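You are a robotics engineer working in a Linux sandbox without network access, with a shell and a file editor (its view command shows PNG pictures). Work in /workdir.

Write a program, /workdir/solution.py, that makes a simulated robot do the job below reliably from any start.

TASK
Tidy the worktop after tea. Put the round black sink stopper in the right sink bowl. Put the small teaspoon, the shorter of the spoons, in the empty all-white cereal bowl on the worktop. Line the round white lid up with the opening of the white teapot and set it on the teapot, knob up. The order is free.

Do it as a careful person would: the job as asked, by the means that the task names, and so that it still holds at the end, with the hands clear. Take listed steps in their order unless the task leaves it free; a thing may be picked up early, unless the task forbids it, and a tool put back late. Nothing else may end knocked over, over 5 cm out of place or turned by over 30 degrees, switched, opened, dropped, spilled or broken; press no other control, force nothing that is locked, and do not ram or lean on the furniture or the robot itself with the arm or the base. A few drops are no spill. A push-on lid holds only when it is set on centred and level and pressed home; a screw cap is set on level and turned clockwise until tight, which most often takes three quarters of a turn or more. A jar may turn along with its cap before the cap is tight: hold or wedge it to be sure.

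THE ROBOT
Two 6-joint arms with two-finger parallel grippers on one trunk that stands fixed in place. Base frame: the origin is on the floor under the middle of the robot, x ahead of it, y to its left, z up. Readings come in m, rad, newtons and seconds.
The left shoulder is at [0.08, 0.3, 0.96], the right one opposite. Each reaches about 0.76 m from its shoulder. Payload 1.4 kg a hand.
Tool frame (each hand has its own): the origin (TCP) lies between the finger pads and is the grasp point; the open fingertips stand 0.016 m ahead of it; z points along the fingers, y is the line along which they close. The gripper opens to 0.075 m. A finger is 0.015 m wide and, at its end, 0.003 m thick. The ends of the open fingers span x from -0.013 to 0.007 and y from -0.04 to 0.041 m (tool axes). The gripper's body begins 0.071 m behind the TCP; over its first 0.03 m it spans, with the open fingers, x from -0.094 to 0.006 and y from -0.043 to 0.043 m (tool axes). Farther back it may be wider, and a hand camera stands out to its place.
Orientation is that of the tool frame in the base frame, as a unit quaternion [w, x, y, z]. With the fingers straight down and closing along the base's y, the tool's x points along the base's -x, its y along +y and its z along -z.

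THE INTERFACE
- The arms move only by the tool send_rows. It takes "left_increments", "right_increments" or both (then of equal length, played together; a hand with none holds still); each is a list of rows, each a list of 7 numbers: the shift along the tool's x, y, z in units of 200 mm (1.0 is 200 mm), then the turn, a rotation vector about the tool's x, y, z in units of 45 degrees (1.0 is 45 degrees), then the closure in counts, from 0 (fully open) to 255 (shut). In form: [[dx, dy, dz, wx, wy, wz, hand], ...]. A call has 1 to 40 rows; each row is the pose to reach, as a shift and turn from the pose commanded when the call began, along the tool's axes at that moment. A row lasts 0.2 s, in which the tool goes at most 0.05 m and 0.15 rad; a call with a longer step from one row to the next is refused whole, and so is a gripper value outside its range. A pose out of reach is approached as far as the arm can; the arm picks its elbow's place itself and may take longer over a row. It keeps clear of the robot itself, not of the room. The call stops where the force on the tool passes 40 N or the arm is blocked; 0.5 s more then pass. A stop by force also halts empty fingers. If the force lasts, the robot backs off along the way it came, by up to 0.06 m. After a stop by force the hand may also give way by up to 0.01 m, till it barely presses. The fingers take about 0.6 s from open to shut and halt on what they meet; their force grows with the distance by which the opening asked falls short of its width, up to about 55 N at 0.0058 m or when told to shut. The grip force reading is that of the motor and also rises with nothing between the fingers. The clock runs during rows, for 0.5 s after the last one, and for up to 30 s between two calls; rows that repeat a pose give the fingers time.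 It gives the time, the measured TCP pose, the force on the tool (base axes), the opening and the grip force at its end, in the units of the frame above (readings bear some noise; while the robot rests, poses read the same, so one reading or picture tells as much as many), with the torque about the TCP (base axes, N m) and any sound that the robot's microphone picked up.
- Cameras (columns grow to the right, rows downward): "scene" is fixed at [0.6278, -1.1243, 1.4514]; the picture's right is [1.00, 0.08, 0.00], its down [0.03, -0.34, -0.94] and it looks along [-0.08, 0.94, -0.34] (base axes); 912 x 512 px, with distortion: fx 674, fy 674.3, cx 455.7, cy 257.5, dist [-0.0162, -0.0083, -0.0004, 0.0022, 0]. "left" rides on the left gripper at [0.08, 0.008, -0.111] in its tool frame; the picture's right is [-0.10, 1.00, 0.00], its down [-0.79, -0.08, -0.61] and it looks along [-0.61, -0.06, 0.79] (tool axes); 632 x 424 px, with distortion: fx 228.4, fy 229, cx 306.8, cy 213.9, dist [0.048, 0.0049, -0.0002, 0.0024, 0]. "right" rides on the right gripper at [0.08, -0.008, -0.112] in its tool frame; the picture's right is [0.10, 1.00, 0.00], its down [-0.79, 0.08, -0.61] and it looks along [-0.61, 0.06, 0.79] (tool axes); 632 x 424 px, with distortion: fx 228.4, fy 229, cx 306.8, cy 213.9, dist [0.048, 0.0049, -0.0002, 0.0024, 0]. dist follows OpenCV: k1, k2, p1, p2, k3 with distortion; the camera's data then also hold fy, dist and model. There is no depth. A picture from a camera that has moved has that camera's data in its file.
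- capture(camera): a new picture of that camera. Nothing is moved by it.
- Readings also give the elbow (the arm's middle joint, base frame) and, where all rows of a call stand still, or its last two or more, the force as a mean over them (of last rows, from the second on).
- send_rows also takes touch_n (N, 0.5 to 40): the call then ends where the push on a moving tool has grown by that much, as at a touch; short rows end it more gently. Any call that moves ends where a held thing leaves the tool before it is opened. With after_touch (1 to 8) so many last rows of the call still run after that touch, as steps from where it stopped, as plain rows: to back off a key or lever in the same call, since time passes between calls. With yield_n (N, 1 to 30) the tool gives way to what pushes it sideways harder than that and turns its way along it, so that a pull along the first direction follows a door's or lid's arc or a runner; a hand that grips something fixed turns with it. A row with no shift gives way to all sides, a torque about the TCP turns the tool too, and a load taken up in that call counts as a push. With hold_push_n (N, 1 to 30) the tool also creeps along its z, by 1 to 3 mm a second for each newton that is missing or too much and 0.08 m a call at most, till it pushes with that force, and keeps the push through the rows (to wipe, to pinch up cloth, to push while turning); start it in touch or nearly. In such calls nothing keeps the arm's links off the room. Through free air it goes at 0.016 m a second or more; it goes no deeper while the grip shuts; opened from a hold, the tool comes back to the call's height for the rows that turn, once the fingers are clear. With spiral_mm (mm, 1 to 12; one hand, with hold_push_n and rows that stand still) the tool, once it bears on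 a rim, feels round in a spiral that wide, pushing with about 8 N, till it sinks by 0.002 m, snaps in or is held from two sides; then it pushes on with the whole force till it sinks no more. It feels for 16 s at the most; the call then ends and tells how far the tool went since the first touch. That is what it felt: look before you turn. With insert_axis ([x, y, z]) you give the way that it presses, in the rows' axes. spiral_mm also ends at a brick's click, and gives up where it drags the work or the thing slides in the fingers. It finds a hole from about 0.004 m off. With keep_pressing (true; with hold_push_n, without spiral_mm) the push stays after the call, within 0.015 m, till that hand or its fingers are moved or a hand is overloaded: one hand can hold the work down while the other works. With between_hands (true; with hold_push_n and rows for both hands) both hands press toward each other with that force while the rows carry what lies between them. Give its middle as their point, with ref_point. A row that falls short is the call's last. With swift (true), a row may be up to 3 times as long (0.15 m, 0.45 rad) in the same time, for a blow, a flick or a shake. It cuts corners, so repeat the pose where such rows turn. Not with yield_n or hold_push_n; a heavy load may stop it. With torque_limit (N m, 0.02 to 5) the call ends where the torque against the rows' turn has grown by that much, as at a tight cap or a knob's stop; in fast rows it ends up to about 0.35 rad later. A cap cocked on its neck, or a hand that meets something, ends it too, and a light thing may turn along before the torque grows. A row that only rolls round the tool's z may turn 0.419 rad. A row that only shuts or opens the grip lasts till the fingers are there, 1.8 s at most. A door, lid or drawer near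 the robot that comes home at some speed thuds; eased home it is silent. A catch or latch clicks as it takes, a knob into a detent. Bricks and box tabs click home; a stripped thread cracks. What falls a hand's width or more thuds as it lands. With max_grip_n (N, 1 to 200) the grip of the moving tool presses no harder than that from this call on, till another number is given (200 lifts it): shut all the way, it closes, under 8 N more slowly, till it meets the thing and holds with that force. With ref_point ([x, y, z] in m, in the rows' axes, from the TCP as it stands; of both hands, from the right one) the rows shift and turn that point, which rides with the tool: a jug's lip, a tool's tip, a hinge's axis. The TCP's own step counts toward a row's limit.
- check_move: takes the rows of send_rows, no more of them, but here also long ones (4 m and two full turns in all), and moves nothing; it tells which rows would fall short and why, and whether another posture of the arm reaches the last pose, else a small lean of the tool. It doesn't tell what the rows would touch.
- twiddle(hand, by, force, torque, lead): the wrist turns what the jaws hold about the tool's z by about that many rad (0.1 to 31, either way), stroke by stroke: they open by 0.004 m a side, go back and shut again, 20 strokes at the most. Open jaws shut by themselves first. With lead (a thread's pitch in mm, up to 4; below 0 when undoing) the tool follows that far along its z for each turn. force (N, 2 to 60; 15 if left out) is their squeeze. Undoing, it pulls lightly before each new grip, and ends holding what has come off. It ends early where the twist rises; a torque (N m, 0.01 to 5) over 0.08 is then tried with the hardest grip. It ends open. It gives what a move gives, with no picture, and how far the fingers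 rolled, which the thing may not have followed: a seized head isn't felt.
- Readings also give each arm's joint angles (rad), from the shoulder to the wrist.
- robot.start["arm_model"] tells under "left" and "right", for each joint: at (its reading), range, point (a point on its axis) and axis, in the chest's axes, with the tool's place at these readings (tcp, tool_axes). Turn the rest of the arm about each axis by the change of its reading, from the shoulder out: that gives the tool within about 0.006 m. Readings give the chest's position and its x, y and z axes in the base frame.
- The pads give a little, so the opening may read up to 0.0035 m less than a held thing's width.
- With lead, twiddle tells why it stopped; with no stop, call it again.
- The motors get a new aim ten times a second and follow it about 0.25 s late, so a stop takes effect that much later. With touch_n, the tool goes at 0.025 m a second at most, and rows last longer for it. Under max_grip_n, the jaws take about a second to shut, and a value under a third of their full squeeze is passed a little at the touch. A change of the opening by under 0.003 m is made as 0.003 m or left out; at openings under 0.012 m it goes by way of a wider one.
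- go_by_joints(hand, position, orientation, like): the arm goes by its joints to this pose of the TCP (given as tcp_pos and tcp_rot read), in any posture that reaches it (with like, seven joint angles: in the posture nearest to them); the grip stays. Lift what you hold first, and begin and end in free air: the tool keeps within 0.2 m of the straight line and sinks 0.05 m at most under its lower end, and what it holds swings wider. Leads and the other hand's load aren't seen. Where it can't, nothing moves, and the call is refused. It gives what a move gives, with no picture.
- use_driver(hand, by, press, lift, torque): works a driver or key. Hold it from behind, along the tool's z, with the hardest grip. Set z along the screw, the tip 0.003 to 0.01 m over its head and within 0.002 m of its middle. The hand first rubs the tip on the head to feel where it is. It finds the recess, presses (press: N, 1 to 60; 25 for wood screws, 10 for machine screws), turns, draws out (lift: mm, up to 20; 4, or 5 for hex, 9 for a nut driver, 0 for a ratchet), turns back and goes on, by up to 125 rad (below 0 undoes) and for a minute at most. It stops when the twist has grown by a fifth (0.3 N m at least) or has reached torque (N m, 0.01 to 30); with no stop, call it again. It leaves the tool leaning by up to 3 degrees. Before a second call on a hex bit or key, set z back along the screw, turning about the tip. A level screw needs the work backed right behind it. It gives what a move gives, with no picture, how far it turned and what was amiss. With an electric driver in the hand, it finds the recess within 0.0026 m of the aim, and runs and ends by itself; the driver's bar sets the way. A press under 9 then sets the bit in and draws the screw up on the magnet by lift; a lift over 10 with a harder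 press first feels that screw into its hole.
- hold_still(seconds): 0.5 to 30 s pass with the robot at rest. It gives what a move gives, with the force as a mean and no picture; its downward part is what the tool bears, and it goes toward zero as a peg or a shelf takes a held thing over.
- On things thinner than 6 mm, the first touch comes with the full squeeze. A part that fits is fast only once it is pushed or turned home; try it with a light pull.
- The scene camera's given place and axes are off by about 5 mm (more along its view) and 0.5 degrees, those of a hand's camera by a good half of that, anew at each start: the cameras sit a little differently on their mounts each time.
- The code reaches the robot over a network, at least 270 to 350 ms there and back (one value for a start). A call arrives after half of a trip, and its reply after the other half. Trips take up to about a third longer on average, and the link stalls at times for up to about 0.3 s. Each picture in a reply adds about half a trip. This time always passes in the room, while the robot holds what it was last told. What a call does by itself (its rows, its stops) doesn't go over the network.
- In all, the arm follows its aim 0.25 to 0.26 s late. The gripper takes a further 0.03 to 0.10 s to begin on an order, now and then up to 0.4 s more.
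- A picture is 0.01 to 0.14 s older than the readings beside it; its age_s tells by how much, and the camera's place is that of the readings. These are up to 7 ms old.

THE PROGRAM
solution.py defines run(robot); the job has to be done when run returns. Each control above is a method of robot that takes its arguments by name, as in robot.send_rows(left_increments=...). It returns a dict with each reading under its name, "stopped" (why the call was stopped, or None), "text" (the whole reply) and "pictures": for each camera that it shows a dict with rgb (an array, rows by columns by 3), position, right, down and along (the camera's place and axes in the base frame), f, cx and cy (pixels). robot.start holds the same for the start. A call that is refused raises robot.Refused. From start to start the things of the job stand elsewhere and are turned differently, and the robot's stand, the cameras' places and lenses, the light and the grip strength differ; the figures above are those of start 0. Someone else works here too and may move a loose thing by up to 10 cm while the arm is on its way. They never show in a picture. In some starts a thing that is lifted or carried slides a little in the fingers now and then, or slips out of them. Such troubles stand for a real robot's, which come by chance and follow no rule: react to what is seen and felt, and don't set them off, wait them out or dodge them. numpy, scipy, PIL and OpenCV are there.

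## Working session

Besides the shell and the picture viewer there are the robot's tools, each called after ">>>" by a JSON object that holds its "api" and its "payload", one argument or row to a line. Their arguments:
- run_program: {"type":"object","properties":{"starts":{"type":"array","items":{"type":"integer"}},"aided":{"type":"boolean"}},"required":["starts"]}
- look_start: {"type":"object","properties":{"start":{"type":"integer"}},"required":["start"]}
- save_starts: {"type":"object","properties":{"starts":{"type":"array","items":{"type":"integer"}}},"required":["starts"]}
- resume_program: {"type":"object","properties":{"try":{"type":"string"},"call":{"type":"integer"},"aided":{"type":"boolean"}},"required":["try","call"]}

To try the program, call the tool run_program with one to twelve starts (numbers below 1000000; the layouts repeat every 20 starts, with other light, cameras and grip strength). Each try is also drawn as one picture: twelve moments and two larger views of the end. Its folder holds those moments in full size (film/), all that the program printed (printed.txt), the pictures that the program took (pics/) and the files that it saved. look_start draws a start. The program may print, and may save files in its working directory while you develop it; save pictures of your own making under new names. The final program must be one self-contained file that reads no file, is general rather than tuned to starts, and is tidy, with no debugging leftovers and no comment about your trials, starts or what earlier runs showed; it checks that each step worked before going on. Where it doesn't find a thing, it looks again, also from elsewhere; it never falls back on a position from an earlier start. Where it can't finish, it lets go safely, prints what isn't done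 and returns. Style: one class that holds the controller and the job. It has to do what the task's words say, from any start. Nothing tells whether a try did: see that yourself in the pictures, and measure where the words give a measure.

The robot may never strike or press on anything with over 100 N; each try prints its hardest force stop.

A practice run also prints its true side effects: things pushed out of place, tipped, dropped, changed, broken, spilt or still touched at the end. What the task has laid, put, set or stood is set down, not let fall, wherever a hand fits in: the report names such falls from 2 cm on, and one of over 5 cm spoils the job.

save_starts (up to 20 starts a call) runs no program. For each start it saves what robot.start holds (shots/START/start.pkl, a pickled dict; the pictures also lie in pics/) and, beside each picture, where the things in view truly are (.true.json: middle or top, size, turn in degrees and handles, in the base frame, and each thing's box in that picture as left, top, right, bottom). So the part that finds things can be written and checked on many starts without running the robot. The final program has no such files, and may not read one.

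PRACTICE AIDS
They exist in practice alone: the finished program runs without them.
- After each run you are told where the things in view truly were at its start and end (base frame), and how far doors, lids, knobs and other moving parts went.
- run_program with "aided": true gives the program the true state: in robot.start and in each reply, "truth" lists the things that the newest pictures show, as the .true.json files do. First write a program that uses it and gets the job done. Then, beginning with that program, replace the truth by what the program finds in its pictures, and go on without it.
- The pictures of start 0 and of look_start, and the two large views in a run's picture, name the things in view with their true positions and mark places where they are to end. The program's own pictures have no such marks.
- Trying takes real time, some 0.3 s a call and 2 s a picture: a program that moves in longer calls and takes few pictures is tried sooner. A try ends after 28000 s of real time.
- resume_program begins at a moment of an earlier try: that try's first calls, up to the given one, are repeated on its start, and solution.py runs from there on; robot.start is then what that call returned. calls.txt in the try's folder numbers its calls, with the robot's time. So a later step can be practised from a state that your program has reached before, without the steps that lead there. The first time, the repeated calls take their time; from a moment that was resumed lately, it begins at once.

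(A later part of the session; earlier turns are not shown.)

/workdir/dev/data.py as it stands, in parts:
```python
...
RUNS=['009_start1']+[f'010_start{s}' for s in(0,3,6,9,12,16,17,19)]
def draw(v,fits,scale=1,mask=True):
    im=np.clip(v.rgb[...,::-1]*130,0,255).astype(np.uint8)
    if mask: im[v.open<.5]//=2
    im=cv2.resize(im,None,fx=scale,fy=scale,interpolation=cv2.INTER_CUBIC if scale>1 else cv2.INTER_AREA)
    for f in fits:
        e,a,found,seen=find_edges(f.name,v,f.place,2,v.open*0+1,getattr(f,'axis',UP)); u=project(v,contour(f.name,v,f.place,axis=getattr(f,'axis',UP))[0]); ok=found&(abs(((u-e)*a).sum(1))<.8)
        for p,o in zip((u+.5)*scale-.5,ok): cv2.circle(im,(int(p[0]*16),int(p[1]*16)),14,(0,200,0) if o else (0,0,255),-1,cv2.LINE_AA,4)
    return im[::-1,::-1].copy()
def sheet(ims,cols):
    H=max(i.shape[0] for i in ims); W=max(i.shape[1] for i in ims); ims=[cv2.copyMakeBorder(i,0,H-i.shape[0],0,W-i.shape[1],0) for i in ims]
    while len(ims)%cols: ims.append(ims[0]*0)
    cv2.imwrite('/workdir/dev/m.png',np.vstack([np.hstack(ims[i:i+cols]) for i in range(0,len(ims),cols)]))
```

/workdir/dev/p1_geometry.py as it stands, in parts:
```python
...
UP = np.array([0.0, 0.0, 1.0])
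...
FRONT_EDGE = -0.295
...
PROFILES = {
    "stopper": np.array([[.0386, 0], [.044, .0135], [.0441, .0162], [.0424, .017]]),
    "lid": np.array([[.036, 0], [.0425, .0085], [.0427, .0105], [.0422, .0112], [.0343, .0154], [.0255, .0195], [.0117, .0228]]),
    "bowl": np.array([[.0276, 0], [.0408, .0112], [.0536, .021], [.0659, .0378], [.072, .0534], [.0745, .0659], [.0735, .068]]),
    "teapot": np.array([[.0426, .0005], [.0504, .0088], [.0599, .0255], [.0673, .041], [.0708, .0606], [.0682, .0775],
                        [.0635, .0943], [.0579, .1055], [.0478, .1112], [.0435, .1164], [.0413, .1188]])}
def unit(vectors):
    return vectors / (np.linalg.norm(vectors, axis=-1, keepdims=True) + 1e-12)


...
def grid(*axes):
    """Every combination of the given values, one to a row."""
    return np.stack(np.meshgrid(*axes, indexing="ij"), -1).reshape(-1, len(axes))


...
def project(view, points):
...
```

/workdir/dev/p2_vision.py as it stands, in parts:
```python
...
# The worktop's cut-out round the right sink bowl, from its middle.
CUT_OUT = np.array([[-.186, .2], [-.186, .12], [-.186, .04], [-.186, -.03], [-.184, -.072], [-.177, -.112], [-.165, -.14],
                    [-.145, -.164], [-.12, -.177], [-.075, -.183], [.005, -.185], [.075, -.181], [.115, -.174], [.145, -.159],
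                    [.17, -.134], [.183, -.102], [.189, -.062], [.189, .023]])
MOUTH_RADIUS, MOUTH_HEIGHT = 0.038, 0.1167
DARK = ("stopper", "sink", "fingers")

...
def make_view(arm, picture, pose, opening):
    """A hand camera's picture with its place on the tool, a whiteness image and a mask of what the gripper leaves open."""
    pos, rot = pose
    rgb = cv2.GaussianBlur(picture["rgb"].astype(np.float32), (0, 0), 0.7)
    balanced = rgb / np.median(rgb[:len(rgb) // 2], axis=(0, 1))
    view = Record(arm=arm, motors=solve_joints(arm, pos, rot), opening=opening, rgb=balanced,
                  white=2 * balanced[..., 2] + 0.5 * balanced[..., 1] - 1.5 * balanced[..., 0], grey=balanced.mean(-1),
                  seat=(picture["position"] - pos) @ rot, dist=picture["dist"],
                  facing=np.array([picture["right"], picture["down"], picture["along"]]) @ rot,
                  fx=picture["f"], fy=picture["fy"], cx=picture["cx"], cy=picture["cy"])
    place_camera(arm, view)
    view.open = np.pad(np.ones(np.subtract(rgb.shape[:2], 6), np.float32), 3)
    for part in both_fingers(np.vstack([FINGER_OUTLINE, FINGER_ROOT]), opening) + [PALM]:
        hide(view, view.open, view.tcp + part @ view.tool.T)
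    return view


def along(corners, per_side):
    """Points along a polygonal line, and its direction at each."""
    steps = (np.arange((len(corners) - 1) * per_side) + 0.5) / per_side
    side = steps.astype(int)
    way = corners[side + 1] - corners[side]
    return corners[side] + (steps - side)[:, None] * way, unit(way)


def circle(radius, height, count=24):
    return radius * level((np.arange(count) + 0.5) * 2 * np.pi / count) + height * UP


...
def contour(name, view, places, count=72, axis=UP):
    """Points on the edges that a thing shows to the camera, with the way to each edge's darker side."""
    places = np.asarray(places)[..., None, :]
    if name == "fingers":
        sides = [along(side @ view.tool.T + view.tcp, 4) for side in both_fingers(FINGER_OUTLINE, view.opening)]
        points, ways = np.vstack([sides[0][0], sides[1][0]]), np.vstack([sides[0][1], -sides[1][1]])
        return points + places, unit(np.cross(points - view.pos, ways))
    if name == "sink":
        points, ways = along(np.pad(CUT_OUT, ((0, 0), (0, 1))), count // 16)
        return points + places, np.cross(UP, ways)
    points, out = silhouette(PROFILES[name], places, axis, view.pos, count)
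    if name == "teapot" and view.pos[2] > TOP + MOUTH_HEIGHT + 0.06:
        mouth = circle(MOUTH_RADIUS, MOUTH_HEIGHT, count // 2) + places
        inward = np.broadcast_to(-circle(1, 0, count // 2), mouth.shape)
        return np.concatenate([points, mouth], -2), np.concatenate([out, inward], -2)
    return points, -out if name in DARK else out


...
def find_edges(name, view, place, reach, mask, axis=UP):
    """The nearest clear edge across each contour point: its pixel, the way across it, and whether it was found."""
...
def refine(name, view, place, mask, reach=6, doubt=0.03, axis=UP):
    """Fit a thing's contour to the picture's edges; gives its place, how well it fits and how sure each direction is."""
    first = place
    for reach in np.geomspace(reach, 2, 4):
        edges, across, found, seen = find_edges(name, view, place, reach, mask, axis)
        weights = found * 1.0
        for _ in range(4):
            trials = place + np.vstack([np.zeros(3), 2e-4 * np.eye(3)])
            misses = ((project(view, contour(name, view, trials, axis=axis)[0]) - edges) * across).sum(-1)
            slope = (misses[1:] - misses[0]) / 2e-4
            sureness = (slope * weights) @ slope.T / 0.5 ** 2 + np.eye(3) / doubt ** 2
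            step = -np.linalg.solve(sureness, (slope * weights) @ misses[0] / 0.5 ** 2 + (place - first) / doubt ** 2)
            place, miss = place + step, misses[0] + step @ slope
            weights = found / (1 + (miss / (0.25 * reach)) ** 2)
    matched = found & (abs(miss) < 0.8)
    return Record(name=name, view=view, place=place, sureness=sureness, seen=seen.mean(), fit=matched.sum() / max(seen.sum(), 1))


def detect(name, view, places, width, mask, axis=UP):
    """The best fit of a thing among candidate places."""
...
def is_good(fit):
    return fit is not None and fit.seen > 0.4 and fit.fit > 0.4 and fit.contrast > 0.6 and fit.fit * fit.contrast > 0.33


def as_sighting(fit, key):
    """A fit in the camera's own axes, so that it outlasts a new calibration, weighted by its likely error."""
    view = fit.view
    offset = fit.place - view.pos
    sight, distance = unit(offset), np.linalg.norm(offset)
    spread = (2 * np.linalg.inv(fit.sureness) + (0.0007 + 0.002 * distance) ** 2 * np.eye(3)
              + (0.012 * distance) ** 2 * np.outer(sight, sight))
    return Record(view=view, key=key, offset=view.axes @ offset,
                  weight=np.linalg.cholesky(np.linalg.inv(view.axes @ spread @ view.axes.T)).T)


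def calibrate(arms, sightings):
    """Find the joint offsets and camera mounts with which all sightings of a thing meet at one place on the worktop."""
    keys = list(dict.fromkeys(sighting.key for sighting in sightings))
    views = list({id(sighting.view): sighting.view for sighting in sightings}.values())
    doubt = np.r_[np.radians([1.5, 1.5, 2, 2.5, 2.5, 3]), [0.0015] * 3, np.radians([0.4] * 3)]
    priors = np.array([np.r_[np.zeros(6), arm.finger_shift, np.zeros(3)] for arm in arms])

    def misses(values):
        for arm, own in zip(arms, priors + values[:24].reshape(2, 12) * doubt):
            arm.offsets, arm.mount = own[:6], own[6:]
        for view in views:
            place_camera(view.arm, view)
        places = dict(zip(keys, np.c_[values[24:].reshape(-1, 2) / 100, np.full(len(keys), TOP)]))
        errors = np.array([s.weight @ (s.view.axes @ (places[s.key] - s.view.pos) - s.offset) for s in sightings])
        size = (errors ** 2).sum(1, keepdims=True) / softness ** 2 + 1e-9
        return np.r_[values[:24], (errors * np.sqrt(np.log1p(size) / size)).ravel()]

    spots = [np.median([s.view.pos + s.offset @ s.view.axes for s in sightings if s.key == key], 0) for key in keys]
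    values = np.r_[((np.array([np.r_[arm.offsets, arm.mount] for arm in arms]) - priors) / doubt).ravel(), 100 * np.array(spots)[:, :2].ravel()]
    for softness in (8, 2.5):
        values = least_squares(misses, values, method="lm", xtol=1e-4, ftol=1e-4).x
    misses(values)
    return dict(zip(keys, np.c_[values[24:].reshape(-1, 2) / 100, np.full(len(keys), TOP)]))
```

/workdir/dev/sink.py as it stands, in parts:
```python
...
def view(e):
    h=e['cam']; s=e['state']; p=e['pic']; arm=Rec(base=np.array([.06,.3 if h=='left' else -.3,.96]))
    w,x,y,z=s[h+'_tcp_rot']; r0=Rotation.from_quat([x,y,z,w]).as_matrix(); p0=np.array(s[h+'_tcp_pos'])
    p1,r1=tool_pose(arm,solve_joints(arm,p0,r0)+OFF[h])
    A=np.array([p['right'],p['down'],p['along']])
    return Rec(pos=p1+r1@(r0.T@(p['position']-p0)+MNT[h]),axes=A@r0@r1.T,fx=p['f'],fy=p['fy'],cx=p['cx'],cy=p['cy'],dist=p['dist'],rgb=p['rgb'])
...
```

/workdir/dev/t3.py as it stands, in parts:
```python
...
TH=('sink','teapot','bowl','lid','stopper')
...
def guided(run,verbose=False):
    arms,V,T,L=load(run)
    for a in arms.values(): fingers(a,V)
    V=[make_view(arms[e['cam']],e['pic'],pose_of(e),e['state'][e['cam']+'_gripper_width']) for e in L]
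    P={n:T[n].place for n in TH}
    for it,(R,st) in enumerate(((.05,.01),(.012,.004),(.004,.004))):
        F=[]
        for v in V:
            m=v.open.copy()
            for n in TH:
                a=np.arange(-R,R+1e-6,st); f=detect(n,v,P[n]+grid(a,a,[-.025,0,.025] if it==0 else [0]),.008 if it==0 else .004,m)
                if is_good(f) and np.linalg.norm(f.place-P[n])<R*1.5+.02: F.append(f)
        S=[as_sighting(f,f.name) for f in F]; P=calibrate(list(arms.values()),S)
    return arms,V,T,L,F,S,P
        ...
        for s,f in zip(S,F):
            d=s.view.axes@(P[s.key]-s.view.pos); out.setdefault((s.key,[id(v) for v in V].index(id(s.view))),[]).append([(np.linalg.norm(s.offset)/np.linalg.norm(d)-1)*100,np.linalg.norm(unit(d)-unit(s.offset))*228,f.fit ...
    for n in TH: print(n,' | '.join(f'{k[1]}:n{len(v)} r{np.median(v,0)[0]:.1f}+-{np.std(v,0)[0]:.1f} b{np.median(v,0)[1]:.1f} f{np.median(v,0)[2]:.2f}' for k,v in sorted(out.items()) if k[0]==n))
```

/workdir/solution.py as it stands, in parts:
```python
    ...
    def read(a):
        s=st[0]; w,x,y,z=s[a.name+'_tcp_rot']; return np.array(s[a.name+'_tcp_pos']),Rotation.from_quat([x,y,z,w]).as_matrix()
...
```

```bash
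cd /workdir; python3 - <<'E'
s=open('dev/p2_vision.py').read()
s=s.replace('''DARK = ("stopper", "sink", "fingers")''','''DARK = ("stopper", "sink", "edge", "fingers")''')
s=s.replace('''    if name == "sink":
        points, ways = along(np.pad(CUT_OUT, ((0, 0), (0, 1))), count // 16)
''','''    if name in ("sink", "edge"):
        points, ways = along(CUT_OUT, count // 16) if name == "sink" else along(np.array([[0, -.08, 0], [0, .08, 0]]), count // 3)
''')
s=s.replace('''CUT_OUT = np.array([[-.186, .2],''','''CUT_OUT = np.pad([[-.186, .2],''').replace("[.189, -.062], [.189, .023]])","[.189, -.062], [.189, .023]], ((0, 0), (0, 1)))")
s=s.replace('''def as_sighting(fit, key):''','''def as_sighting(fit, key, shift=0.0):''')
s=s.replace('''    spread = (2 * np.linalg.inv(fit.sureness) +''','''    spread = (2 * np.linalg.inv(fit.sureness + 25 * np.eye(3)) +''')
s=s.replace("place=place, sureness=sureness, seen","place=place, sureness=sureness - np.eye(3) / doubt ** 2, seen")
s=s.replace("return Record(view=view, key=key, offset","return Record(view=view, key=key, shift=shift, offset")
s=s.replace("s.view.axes @ (places[s.key] - s.view.pos)","s.view.axes @ (places[s.key] + s.shift - s.view.pos)")
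s=s.replace("s.view.pos + s.offset @ s.view.axes for s","s.view.pos + s.offset @ s.view.axes - s.shift for s")
s=s.replace('''    rgb = cv2.GaussianBlur(picture["rgb"].astype(np.float32), (0, 0), 0.7)''','''    rgb = cv2.GaussianBlur(picture["rgb"].astype(np.float32) ** GAMMA, (0, 0), 0.7)''')
s=s.replace('DARK = (','import os\nGAMMA=float(os.environ.get("GAMMA",1))\nDARK = (')
open('dev/p2_vision.py','w').write(s)
s=open('dev/t3.py').read()
s=s.replace('''        S=[as_sighting(f,f.name) for f in F]; P=''','''        if it:
            for v in V:
                for y in(-.55,-.35,-.15,.05):
                    sh=np.array([FRONT_EDGE,y,0]); f=detect('edge',v,P['sink']+sh+grid(np.arange(-R,R+1e-6,.002),[0],[0]),.003,v.open); f.shift=sh
                    if is_good(f) and f.fit>.7: F.append(f)
        S=[as_sighting(f,'sink',f.shift) if f.name=='edge' else as_sighting(f,f.name) for f in F]; P=''')
s=s.replace("d=s.view.axes@(P[s.key]-s.view.pos); out.setdefault((s.key,","d=s.view.axes@(P[s.key]+s.shift-s.view.pos); out.setdefault((f.name,")
s=s.replace("(np.linalg.norm(s.offset)/np.linalg.norm(d)-1)*100,","(np.linalg.norm(s.offset)/np.linalg.norm(d)-1)*100 if f.name!='edge' else 1e3*((s.offset-d)@s.view.axes)@[1,0,-(f.place-s.view.pos)[0]/(f.place-s.view.pos)[2]]*np.array([1,0,1])[0],")
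s=s.replace("for n in TH: print(n,","for n in TH+('edge',): print(n,").replace(''' b{np.median(v,0)[1]:.1f} f{np.median(v,0)[2]:.2f}''','')
open('dev/t3.py','w').write(s)
E
export OMP_NUM_THREADS=1; (python3 dev/t3.py > /tmp/a.txt &  GAMMA=2 python3 dev/t3.py > /tmp/b.txt; wait); cat /tmp/a.txt /tmp/b.txt
```

```text
009_start1 41 sin[-8  5] tea[-9  2] bow[-8  2] lid[-7  2] sto[-7  5] [-0.1  0.4  0.1  2.2 -0.5 -3.2] [0.6 0.5 0.  3.  0.  1.3]
010_start0 49 sin[4 3] tea[4 1] bow[5 0] lid[4 1] sto[5 4] [ 0.4  0.4 -0.4 -0.2  0.7 -4.5] [-0.1  0.3 -1.2  0.  -0.4  3.3]
010_start3 39 sin[-1  4] tea[-1  0] bow[-1  1] lid[0 2] sto[0 3] [ 0.  -0.1  0.7  0.3  0.4 -2.7] [ 0.4  0.7 -1.1  1.6 -0.2 -0.8]
010_start6 27 bow[ -5 -31] lid[ 10 -22] tea[  7 -35] sto[ 27 -15] sin[ 19 -30] [-3.4  0.2  0.2  2.  -0.9 -2.2] [-2.3  0.6 -2.3 -3.3  0.8  0.1]
010_start9 30 sin[8 5] tea[8 2] bow[6 2] lid[7 1] sto[8 3] [-0.2  0.3 -0.1 -0.9  0.4 -0.9] [-0.5  0.4 -1.9 -0.5 -1.5  2. ]
010_start12 35 sin[-8  4] tea[-10  -1] bow[-11  -1] lid[-9  1] sto[-7  3] [-0.1  0.5  0.3  2.9  0.8 -1.7] [ 0.1  0.4 -0.5  3.1 -0.6 -1.1]
010_start16 36 sin[ 4 -1] bow[ 2 -3] lid[ 4 -2] sto[5 1] tea[ 4 -4] [-0.4  0.4 -0.   0.2  0.8 -0.6] [-0.4  0.5 -1.5  0.1 -0.5  0.6]
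010_start17 46 sin[-4 13] tea[0 7] bow[1 8] lid[-2  5] sto[-3  8] [ 0.3 -0.2  1.3 -0.5 -0.4 -1. ] [ 0.2  0.7 -1.6  2.8 -1.7  2. ]
010_start19 49 sin[-1  3] bow[ 0 -1] lid[-1  1] sto[0 3] tea[ 0 -1] [-0.9  0.5  0.4  1.6 -0.6  0.2] [ 0.   0.1 -0.6  1.1 -0.3  0.6]
sink 0:n8 r0.3+-1.4 | 1:n3 r-0.1+-0.2 | 2:n5 r-0.3+-0.4 | 3:n6 r-0.2+-0.5 | 4:n8 r2.6+-0.6 | 5:n9 r-0.3+-0.5 | 6:n9 r0.3+-0.8 | 7:n9 r0.1+-0.4
teapot 0:n6 r0.4+-1.4 | 1:n9 r-0.4+-0.2 | 2:n7 r0.1+-0.4 | 3:n9 r0.0+-0.2 | 4:n3 r1.6+-1.1 | 5:n9 r0.0+-0.2 | 6:n9 r0.9+-1.4 | 7:n9 r0.0+-0.2
bowl 0:n9 r-0.5+-0.3 | 1:n5 r-1.2+-0.7 | 2:n9 r-0.5+-0.6 | 3:n9 r-0.6+-0.4 | 4:n5 r0.4+-0.4 | 5:n3 r-1.4+-0.2 | 6:n7 r2.2+-1.6 | 7:n7 r-1.1+-0.3
lid 0:n9 r0.9+-0.6 | 1:n9 r-0.1+-0.3 | 2:n8 r-0.1+-0.4 | 3:n3 r0.0+-0.2 | 4:n9 r0.6+-0.4 | 5:n8 r-0.3+-0.4 | 6:n9 r-0.4+-0.4 | 7:n5 r-0.6+-0.5
stopper 0:n6 r3.7+-0.3 | 1:n2 r2.3+-1.0 | 2:n8 r3.8+-1.4 | 3:n2 r3.8+-1.0 | 4:n9 r0.7+-2.8 | 5:n2 r0.5+-0.3 | 6:n1 r0.1+-0.0 | 7:n6 r0.1+-0.4
edge 0:n19 r0.4+-1.8 | 1:n12 r0.1+-1.3 | 2:n7 r0.5+-2.8 | 3:n7 r0.3+-1.3 | 4:n12 r0.1+-1.4 | 5:n13 r0.5+-1.0 | 6:n8 r-0.2+-3.5 | 7:n6 r0.8+-0.5
009_start1 39 sin[-8  4] tea[-9  1] bow[-7  1] lid[-7  1] sto[-8  5] [-0.1  0.2  0.4  2.  -0.3 -3.2] [0.5 0.3 0.3 2.8 0.  1.1]
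010_start0 46 sin[4 2] tea[4 0] bow[5 0] lid[4 0] sto[5 2] [ 0.4  0.4 -0.3 -0.2  0.7 -4.4] [-0.2  0.1 -0.6 -0.5 -0.4  3.2]
010_start3 39 sin[0 4] tea[0 1] bow[0 1] lid[0 2] sto[0 2] [-0.   0.   0.4  0.4  0.4 -2.6] [ 0.5  0.7 -1.1  1.6 -0.2 -0.9]
010_start6 31 tea[  8 -37] bow[ -4 -33] lid[ 11 -24] sto[ 27 -17] sin[ 18 -31] [-3.5  0.3 -0.1  2.1 -0.8 -2.4] [-2.2  0.6 -2.3 -3.4  1.  -0.1]
010_start9 32 sin[8 5] tea[8 1] bow[6 0] lid[7 1] sto[8 2] [-0.3  0.   0.1 -0.9  0.4 -1.1] [-0.5  0.3 -1.6 -0.8 -1.6  1.9]
010_start12 40 sin[-12   4] tea[-11   1] bow[-11   1] lid[-11   1] sto[-10   2] [-0.   0.4  0.3  2.9  0.8 -2.2] [ 0.2  0.2 -0.2  3.2 -0.5 -1.5]
010_start16 36 sin[3 1] bow[ 2 -1] lid[ 3 -1] tea[ 3 -2] sto[ -2 -12] [-0.1  0.4 -0.   0.3  0.9 -0.3] [-0.4 -0.  -0.5 -0.4 -0.6  0.5]
010_start17 46 sin[-4 14] tea[0 7] bow[1 8] lid[-2  5] sto[-4  7] [ 0.3  0.2  0.5  0.1 -0.3 -1.1] [ 0.2  0.4 -0.9  2.3 -1.6  1.9]
010_start19 44 sin[-1  5] bow[0 2] lid[-1  3] tea[0 3] sto[1 5] [-0.6  0.5  0.1  1.8 -0.7  0.4] [ 0.3  0.1 -0.5  1.  -0.3  0.6]
sink 0:n8 r0.1+-1.2 | 1:n4 r-0.6+-0.3 | 2:n7 r-0.1+-1.6 | 3:n6 r-0.2+-0.3 | 4:n9 r2.3+-0.7 | 5:n9 r-0.7+-0.3 | 6:n9 r-0.1+-0.7 | 7:n9 r-0.1+-0.4
teapot 0:n7 r0.7+-0.7 | 1:n9 r-0.3+-0.3 | 2:n8 r0.0+-0.5 | 3:n9 r0.1+-0.3 | 4:n2 r2.0+-0.2 | 5:n9 r0.0+-0.3 | 6:n8 r1.0+-1.6 | 7:n9 r0.2+-0.2
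bowl 0:n9 r-0.6+-0.2 | 1:n5 r-1.3+-0.7 | 2:n9 r-0.5+-0.5 | 3:n9 r-0.9+-0.5 | 4:n8 r0.3+-1.2 | 5:n3 r-1.2+-0.1 | 6:n7 r0.6+-1.4 | 7:n7 r-1.0+-0.2
lid 0:n9 r1.8+-0.6 | 1:n9 r0.3+-0.3 | 2:n8 r0.4+-0.2 | 3:n3 r0.3+-0.1 | 4:n9 r1.5+-0.5 | 5:n8 r0.2+-0.2 | 6:n9 r0.2+-0.4 | 7:n5 r-0.4+-0.4
stopper 0:n5 r2.0+-0.9 | 1:n4 r0.6+-2.1 | 2:n3 r-2.6+-1.0 | 3:n2 r3.3+-1.5 | 4:n8 r0.2+-1.2 | 5:n2 r-0.6+-0.1 | 6:n1 r-0.5+-0.0 | 7:n6 r-0.7+-0.5
edge 0:n13 r-1.1+-3.0 | 1:n13 r0.6+-1.1 | 2:n6 r-1.7+-1.4 | 3:n8 r-0.2+-1.7 | 4:n17 r-0.1+-1.9 | 5:n13 r0.4+-1.0 | 6:n5 r1.1+-4.2 | 7:n8 r1.0+-0.7
```

```bash
cd /workdir; sed -i 's/ \*\* GAMMA//; /^import os$/d; /^GAMMA/d' dev/p2_vision.py; cat > dev/t4.py <<'E'
from t3 import *
def crop(v,f,size=300,pad=12):
    u=project(v,contour(f.name,v,f.place,axis=getattr(f,'axis',UP))[0]); u=u[(u>0).all(1)&(u<[632,424]).all(1)]; c=((u.max(0)+u.min(0))/2).astype(int); r=int(np.ptp(u,axis=0).max()/2)+pad; k=size/(2*r)
    im=cv2.resize(cv2.getRectSubPix(np.clip(v.rgb[...,::-1]*130,0,255).astype(np.uint8),(2*r,2*r),(c[0]-.5,c[1]-.5)),(size,size),interpolation=cv2.INTER_CUBIC)
    for p in (u[::2]-(c-r)+.5)*k-.5: cv2.circle(im,(int(p[0]*16),int(p[1]*16)),14,(0,0,255),-1,cv2.LINE_AA,4)
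    return im[::-1,::-1].copy()
if __name__=='__main__':
    ims=[]
    arms,V,T,L,F,S,P=guided('010_start0')
    for i in(0,2,3,4,7): ims.append(crop(V[i],Record(name='stopper',place=P['stopper'])))
    a=np.hstack(ims)
    b=np.hstack([crop(V[i],Record(name='sink',place=P['sink']),500) for i in(4,6,7)])
    cv2.imwrite('dev/m.png',np.vstack([a,b]))
E
python3 dev/t4.py
```

```text
(no output)
```

View /workdir/dev/m.png

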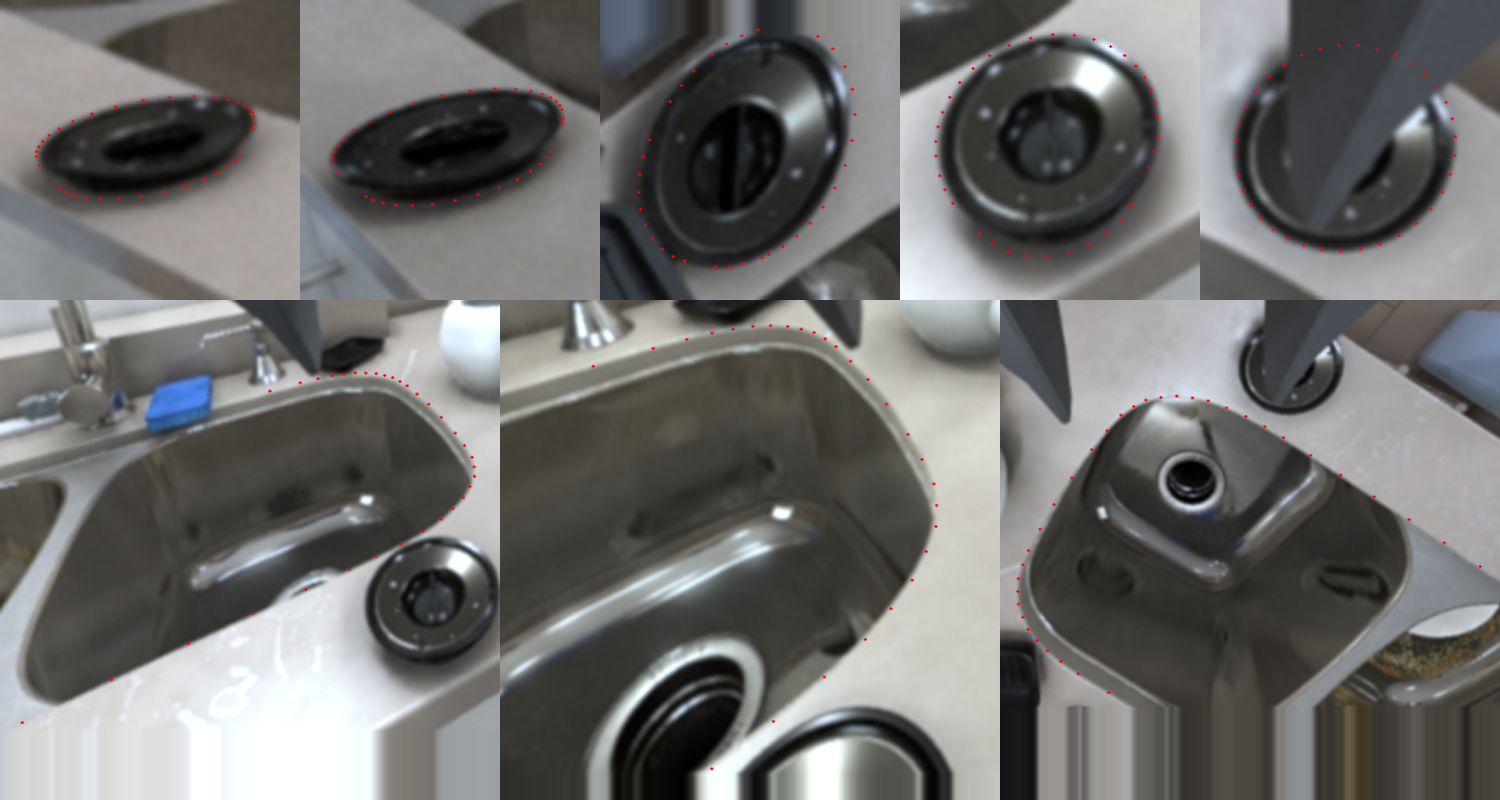

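```bash
cd /workdir; sed -i 's/\[\[.0386, 0\], \[.044, .0135\]/[[.033, 0], [.044, .0135]/' dev/p1_geometry.py
sed -i "s/f=detect('edge',v,P\['sink'\]+sh+grid(np.arange(-R,R+1e-6,.002)/f=detect('edge',v,P['sink']+sh+grid(np.arange(-2*R,2*R+1e-6,.002)/; s/((.05,.01),(.012,.004),(.004,.004))/((.05,.01),(.012,.004),(.008,.004),(.004,.004))/" dev/t3.py
cat > dev/t5.py <<'E'
from t3 import *
import p2_vision as pv
for it in range(2):
    G=[guided(r) for r in RUNS]
    for n in('stopper','bowl','lid','teapot','sink'):
        A=pv.CUT_OUT if n=='sink' else PROFILES[n]; A0=A.copy(); E=[]
        for arms,V,T,L,F,S,P in G:
            for f in F:
                if f.name==n:
                    # keep the sighting's bearing, take the range from the calibration
                    pl=f.view.pos+unit(f.place-f.view.pos)*np.linalg.norm(P[n]-f.view.pos) if n not in('sink','stopper') else P[n]
                    e,a,found,_=find_edges(n,f.view,pl,3,f.view.open); E.append((f.view,pl,e,a,found))
        def setA(x):
            if n=='sink': w=unit(np.gradient(A0,axis=0)); A[:]=A0+np.cross(UP,w)*x[:,None]
            else: A[:,0]=A0[:,0]+x
        def res(x):
            setA(x); return np.concatenate([((project(v,contour(n,v,pl)[0])-e)*a).sum(1)[ok]/.5 for v,pl,e,a,ok in E]+[x/.001,np.diff(x,2)/.0003])
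        o=least_squares(res,np.zeros(len(A)),loss='cauchy',x_scale=.001,diff_step=None,max_nfev=8); setA(o.x)
        print(it,n,len(E),(o.x*1e3).round(1))
        if it and n in('sink','stopper','bowl'): print(A[:,:2].round(4).tolist())
for (arms,V,T,L,F,S,P),run in zip(G,RUNS): print(run,len(S),' '.join(f'{n[:3]}{np.rint((P[n]-T[n].place)[:2]*1e3).astype(int)}' for n in TH),*[np.degrees(a.offsets).round(1) for a in arms.values()])
E
time python3 dev/t5.py
```

```text
0 stopper 42 [ 0.6 -0.4 -0.4  0.6]
0 bowl 57 [-3.2 -1.3  0.5  0.3 -0.6  0.1  0.8]
0 lid 60 [-4.4  0.2 -0.1 -0.6 -0.5 -0.3 -0.1]
0 teapot 60 [-2.3  0.3  0.4  0.1 -0.1 -0.2 -0.3 -0.3 -0.3 -0.4 -0.4]
0 sink 55 [ 0.1  0.2  0.4  0.5  0.2  0.   0.6  1.2  0.6 -0.3 -0.4  1.4  1.   0.5  1.3  0.3 -0.8 -1.6]
1 stopper 43 [ 0.4 -0.1 -0.1  0. ]
[[0.034, 0.0], [0.0435, 0.0135], [0.0437, 0.0162], [0.043, 0.017]]
1 bowl 56 [-3.2 -1.2  0.3  0.1 -0.2  0.1  0.4]
[[0.0213, 0.0], [0.0383, 0.0112], [0.0544, 0.021], [0.0663, 0.0378], [0.0712, 0.0534], [0.0747, 0.0659], [0.0747, 0.068]]
1 lid 60 [-2.3 -0.   0.   0.1  0.1  0.1  0.1]
1 teapot 62 [-5.7 -0.1 -0.4 -0.3 -0.1  0.1 -0.  -0.4 -0.2 -0.1  0.2]
1 sink 57 [ 0.3 -0.  -0.2  0.1  0.2  0.2  0.4  0.7  1.   0.5  0.4  0.7  0.8  0.7  0.6  0.4  0.1 -0.1]
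[[-0.1856, 0.2], [-0.1858, 0.12], [-0.1858, 0.04], [-0.1854, -0.03], [-0.1835, -0.072], [-0.1768, -0.1119], [-0.1641, -0.1395], [-0.1438, -0.1625], [-0.1196, -0.1755], [-0.075, -0.1828], [0.005, -0.185], [0.0748, -0.179], [0.1145, -0.1723], [0.1442, -0.158], [0.1684, -0.1329], [0.1823, -0.1018], [0.1896, -0.062], [0.1907, 0.023]]
009_start1 41 sin[-10   3] tea[-11   0] bow[-9  1] lid[-9  1] sto[-9  2] [-0.2  0.3  0.1  2.5 -0.4 -3.2] [0.4 0.1 0.7 2.6 0.1 0.8]
010_start0 51 sin[5 2] tea[4 0] bow[5 0] lid[5 0] sto[6 2] [ 0.3  0.4 -0.3 -0.4  0.7 -4.4] [-0.1  0.3 -0.9 -0.4 -0.3  3. ]
010_start3 41 sin[0 4] tea[0 1] bow[0 2] lid[0 2] sto[0 2] [ 0.1 -0.1  0.7  0.1  0.5 -2.5] [ 0.5  0.7 -1.2  1.7 -0.2 -0.8]
010_start6 29 sin[ 18 -31] tea[  8 -35] bow[ -4 -32] lid[ 10 -23] sto[ 25 -19] [-3.4  0.5 -0.3  2.2 -0.8 -2.4] [-2.2  0.4 -1.6 -4.   0.9 -0.1]
010_start9 32 sin[8 2] tea[8 0] bow[6 0] lid[8 0] sto[9 1] [-0.3  0.3 -0.1 -0.9  0.5 -0.8] [-0.6  0.6 -2.2 -0.5 -1.5  1.9]
010_start12 38 sin[-11   1] tea[-10  -1] bow[-10  -1] lid[-9  0] sto[-9  0] [-0.1  0.7 -0.   3.   0.8 -1.9] [ 0.1  0.2 -0.1  2.9 -0.4 -1.5]
010_start16 34 sin[ 3 -1] tea[ 4 -4] bow[ 2 -3] lid[ 4 -2] sto[ 4 -1] [-0.3  0.8 -0.8  0.8  0.8 -0.4] [-0.4  0.5 -1.5  0.2 -0.4  0.4]
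010_start17 46 sin[-5 16] tea[ 0 10] bow[ 2 11] lid[-2  7] sto[-4  8] [ 0.5  0.1  0.6 -0.1 -0.3 -1.2] [ 0.2  0.3 -0.7  2.2 -1.7  1.8]
010_start19 46 sin[-2  0] tea[-1 -1] bow[-2 -1] lid[-1  1] sto[0 1] [-0.8  0.5  0.   2.1 -0.6  0.4] [-0.1 -0.  -0.1  0.6 -0.3  0.6]
real	2m28.677s
user	2m26.634s
sys	0m3.080s
```

```bash
cd /workdir; python3 - <<'E'
s=open('dev/p1_geometry.py').read()
s=s.replace("[[.033, 0], [.044, .0135], [.0441, .0162], [.0424, .017]]","[[.034, 0], [.0435, .0135], [.0437, .0162], [.043, .017]]")
s=s.replace("[[.0276, 0], [.0408, .0112], [.0536, .021], [.0659, .0378], [.072, .0534], [.0745, .0659], [.0735, .068]]","[[.026, 0], [.04, .0112], [.0542, .021], [.0662, .0378], [.0716, .0534], [.0747, .0659], [.0745, .068]]")
open('dev/p1_geometry.py','w').write(s)
s=open('dev/p2_vision.py').read()
a=s.index('CUT_OUT = '); b=s.index('MOUTH_RADIUS')
s=s[:a]+'''CUT_OUT = np.pad([[-.186, .2], [-.186, .12], [-.186, .04], [-.1854, -.03], [-.1835, -.072], [-.177, -.112], [-.164, -.1395],
                  [-.144, -.1625], [-.12, -.1755], [-.075, -.183], [.005, -.185], [.075, -.179], [.1145, -.172], [.144, -.158],
                  [.168, -.133], [.182, -.102], [.189, -.062], [.19, .023]], ((0, 0), (0, 1)))
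'''+s[b:]
open('dev/p2_vision.py','w').write(s)
E
cat > dev/t6.py <<'E'
from t3 import *
arms,V,T,L,F,S,P=guided(sys.argv[1]); ims=[]
print([a.finger_shift*1e3 for a in arms.values()],[a.mount*1e3 for a in arms.values()])
for i,v in enumerate(V):
    s=f'{i}'; E=[]
    for f,g in zip(F,S):
        if f.view is v: s+=f' {f.name[:3]}{np.linalg.norm(g.weight@(v.axes@(P[g.key]+g.shift-v.pos)-g.offset)):.1f}'
    for y in(-.55,-.35,-.15,.05):
        f=detect('edge',v,P['sink']+[FRONT_EDGE,y,0]+grid(np.arange(-.03,.031,.002),[0],[0]),.003,v.open)
        if f.seen>.4: s+=f' |y{y} dx{1e3*(f.place-P["sink"]-FRONT_EDGE)[0]:.0f} f{f.fit:.2f} c{f.contrast:.2f}'; E.append(f)
    print(s); ims.append(draw(v,[f for f in F if f.view is v]+E,.8,False))
sheet(ims,3)
E
python3 dev/t6.py 010_start6
```

```text
[array([ 2.86 , -1.798, -4.858]), array([ 1.168, -0.373, -2.67 ])] [array([ 3.008, -2.37 , -4.505,  4.957, -6.211, -0.804]), array([ 0.578, -0.902, -2.04 ,  2.839,  2.289, -1.332])]
0 bow0.2 lid1.4 sto0.7 |y-0.55 dx-34 f0.20 c0.66 |y-0.35 dx-26 f0.58 c0.70 |y-0.15 dx-9 f0.04 c0.96 |y0.05 dx4 f0.00 c0.63
1 tea0.5 bow0.5 lid0.4 |y-0.15 dx-8 f0.33 c1.00 |y0.05 dx1 f0.58 c1.00
2 bow0.5 lid0.3 sto0.4 |y-0.35 dx-20 f0.50 c1.04 |y-0.15 dx1 f0.04 c0.25 |y0.05 dx9 f0.08 c0.22
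3 sin0.9 tea0.3 bow0.3 sto0.7 |y-0.55 dx-29 f0.33 c0.99 |y-0.35 dx-17 f0.54 c1.10
4 sin3.6 lid1.8 sto0.8 |y-0.55 dx-30 f0.00 c0.51 |y-0.35 dx5 f0.08 c0.17 |y-0.15 dx-10 f0.00 c0.97 |y0.05 dx-9 f0.50 c0.75
5 sin0.7 tea0.6 bow1.0 lid0.5 |y-0.35 dx-19 f0.38 c0.95 |y-0.15 dx-8 f0.56 c0.93
6 sin0.5 tea4.5 bow0.6 lid0.6 |y-0.55 dx31 f0.12 c0.08 |y-0.35 dx-26 f0.33 c0.93 |y-0.15 dx-29 f0.21 c0.54
7 sin1.1 tea0.3 bow0.6 lid0.9 sto0.8 |y-0.55 dx29 f0.13 c0.09 |y-0.15 dx-8 f0.18 c1.74 |y0.05 dx-25 f0.40 c0.87
```

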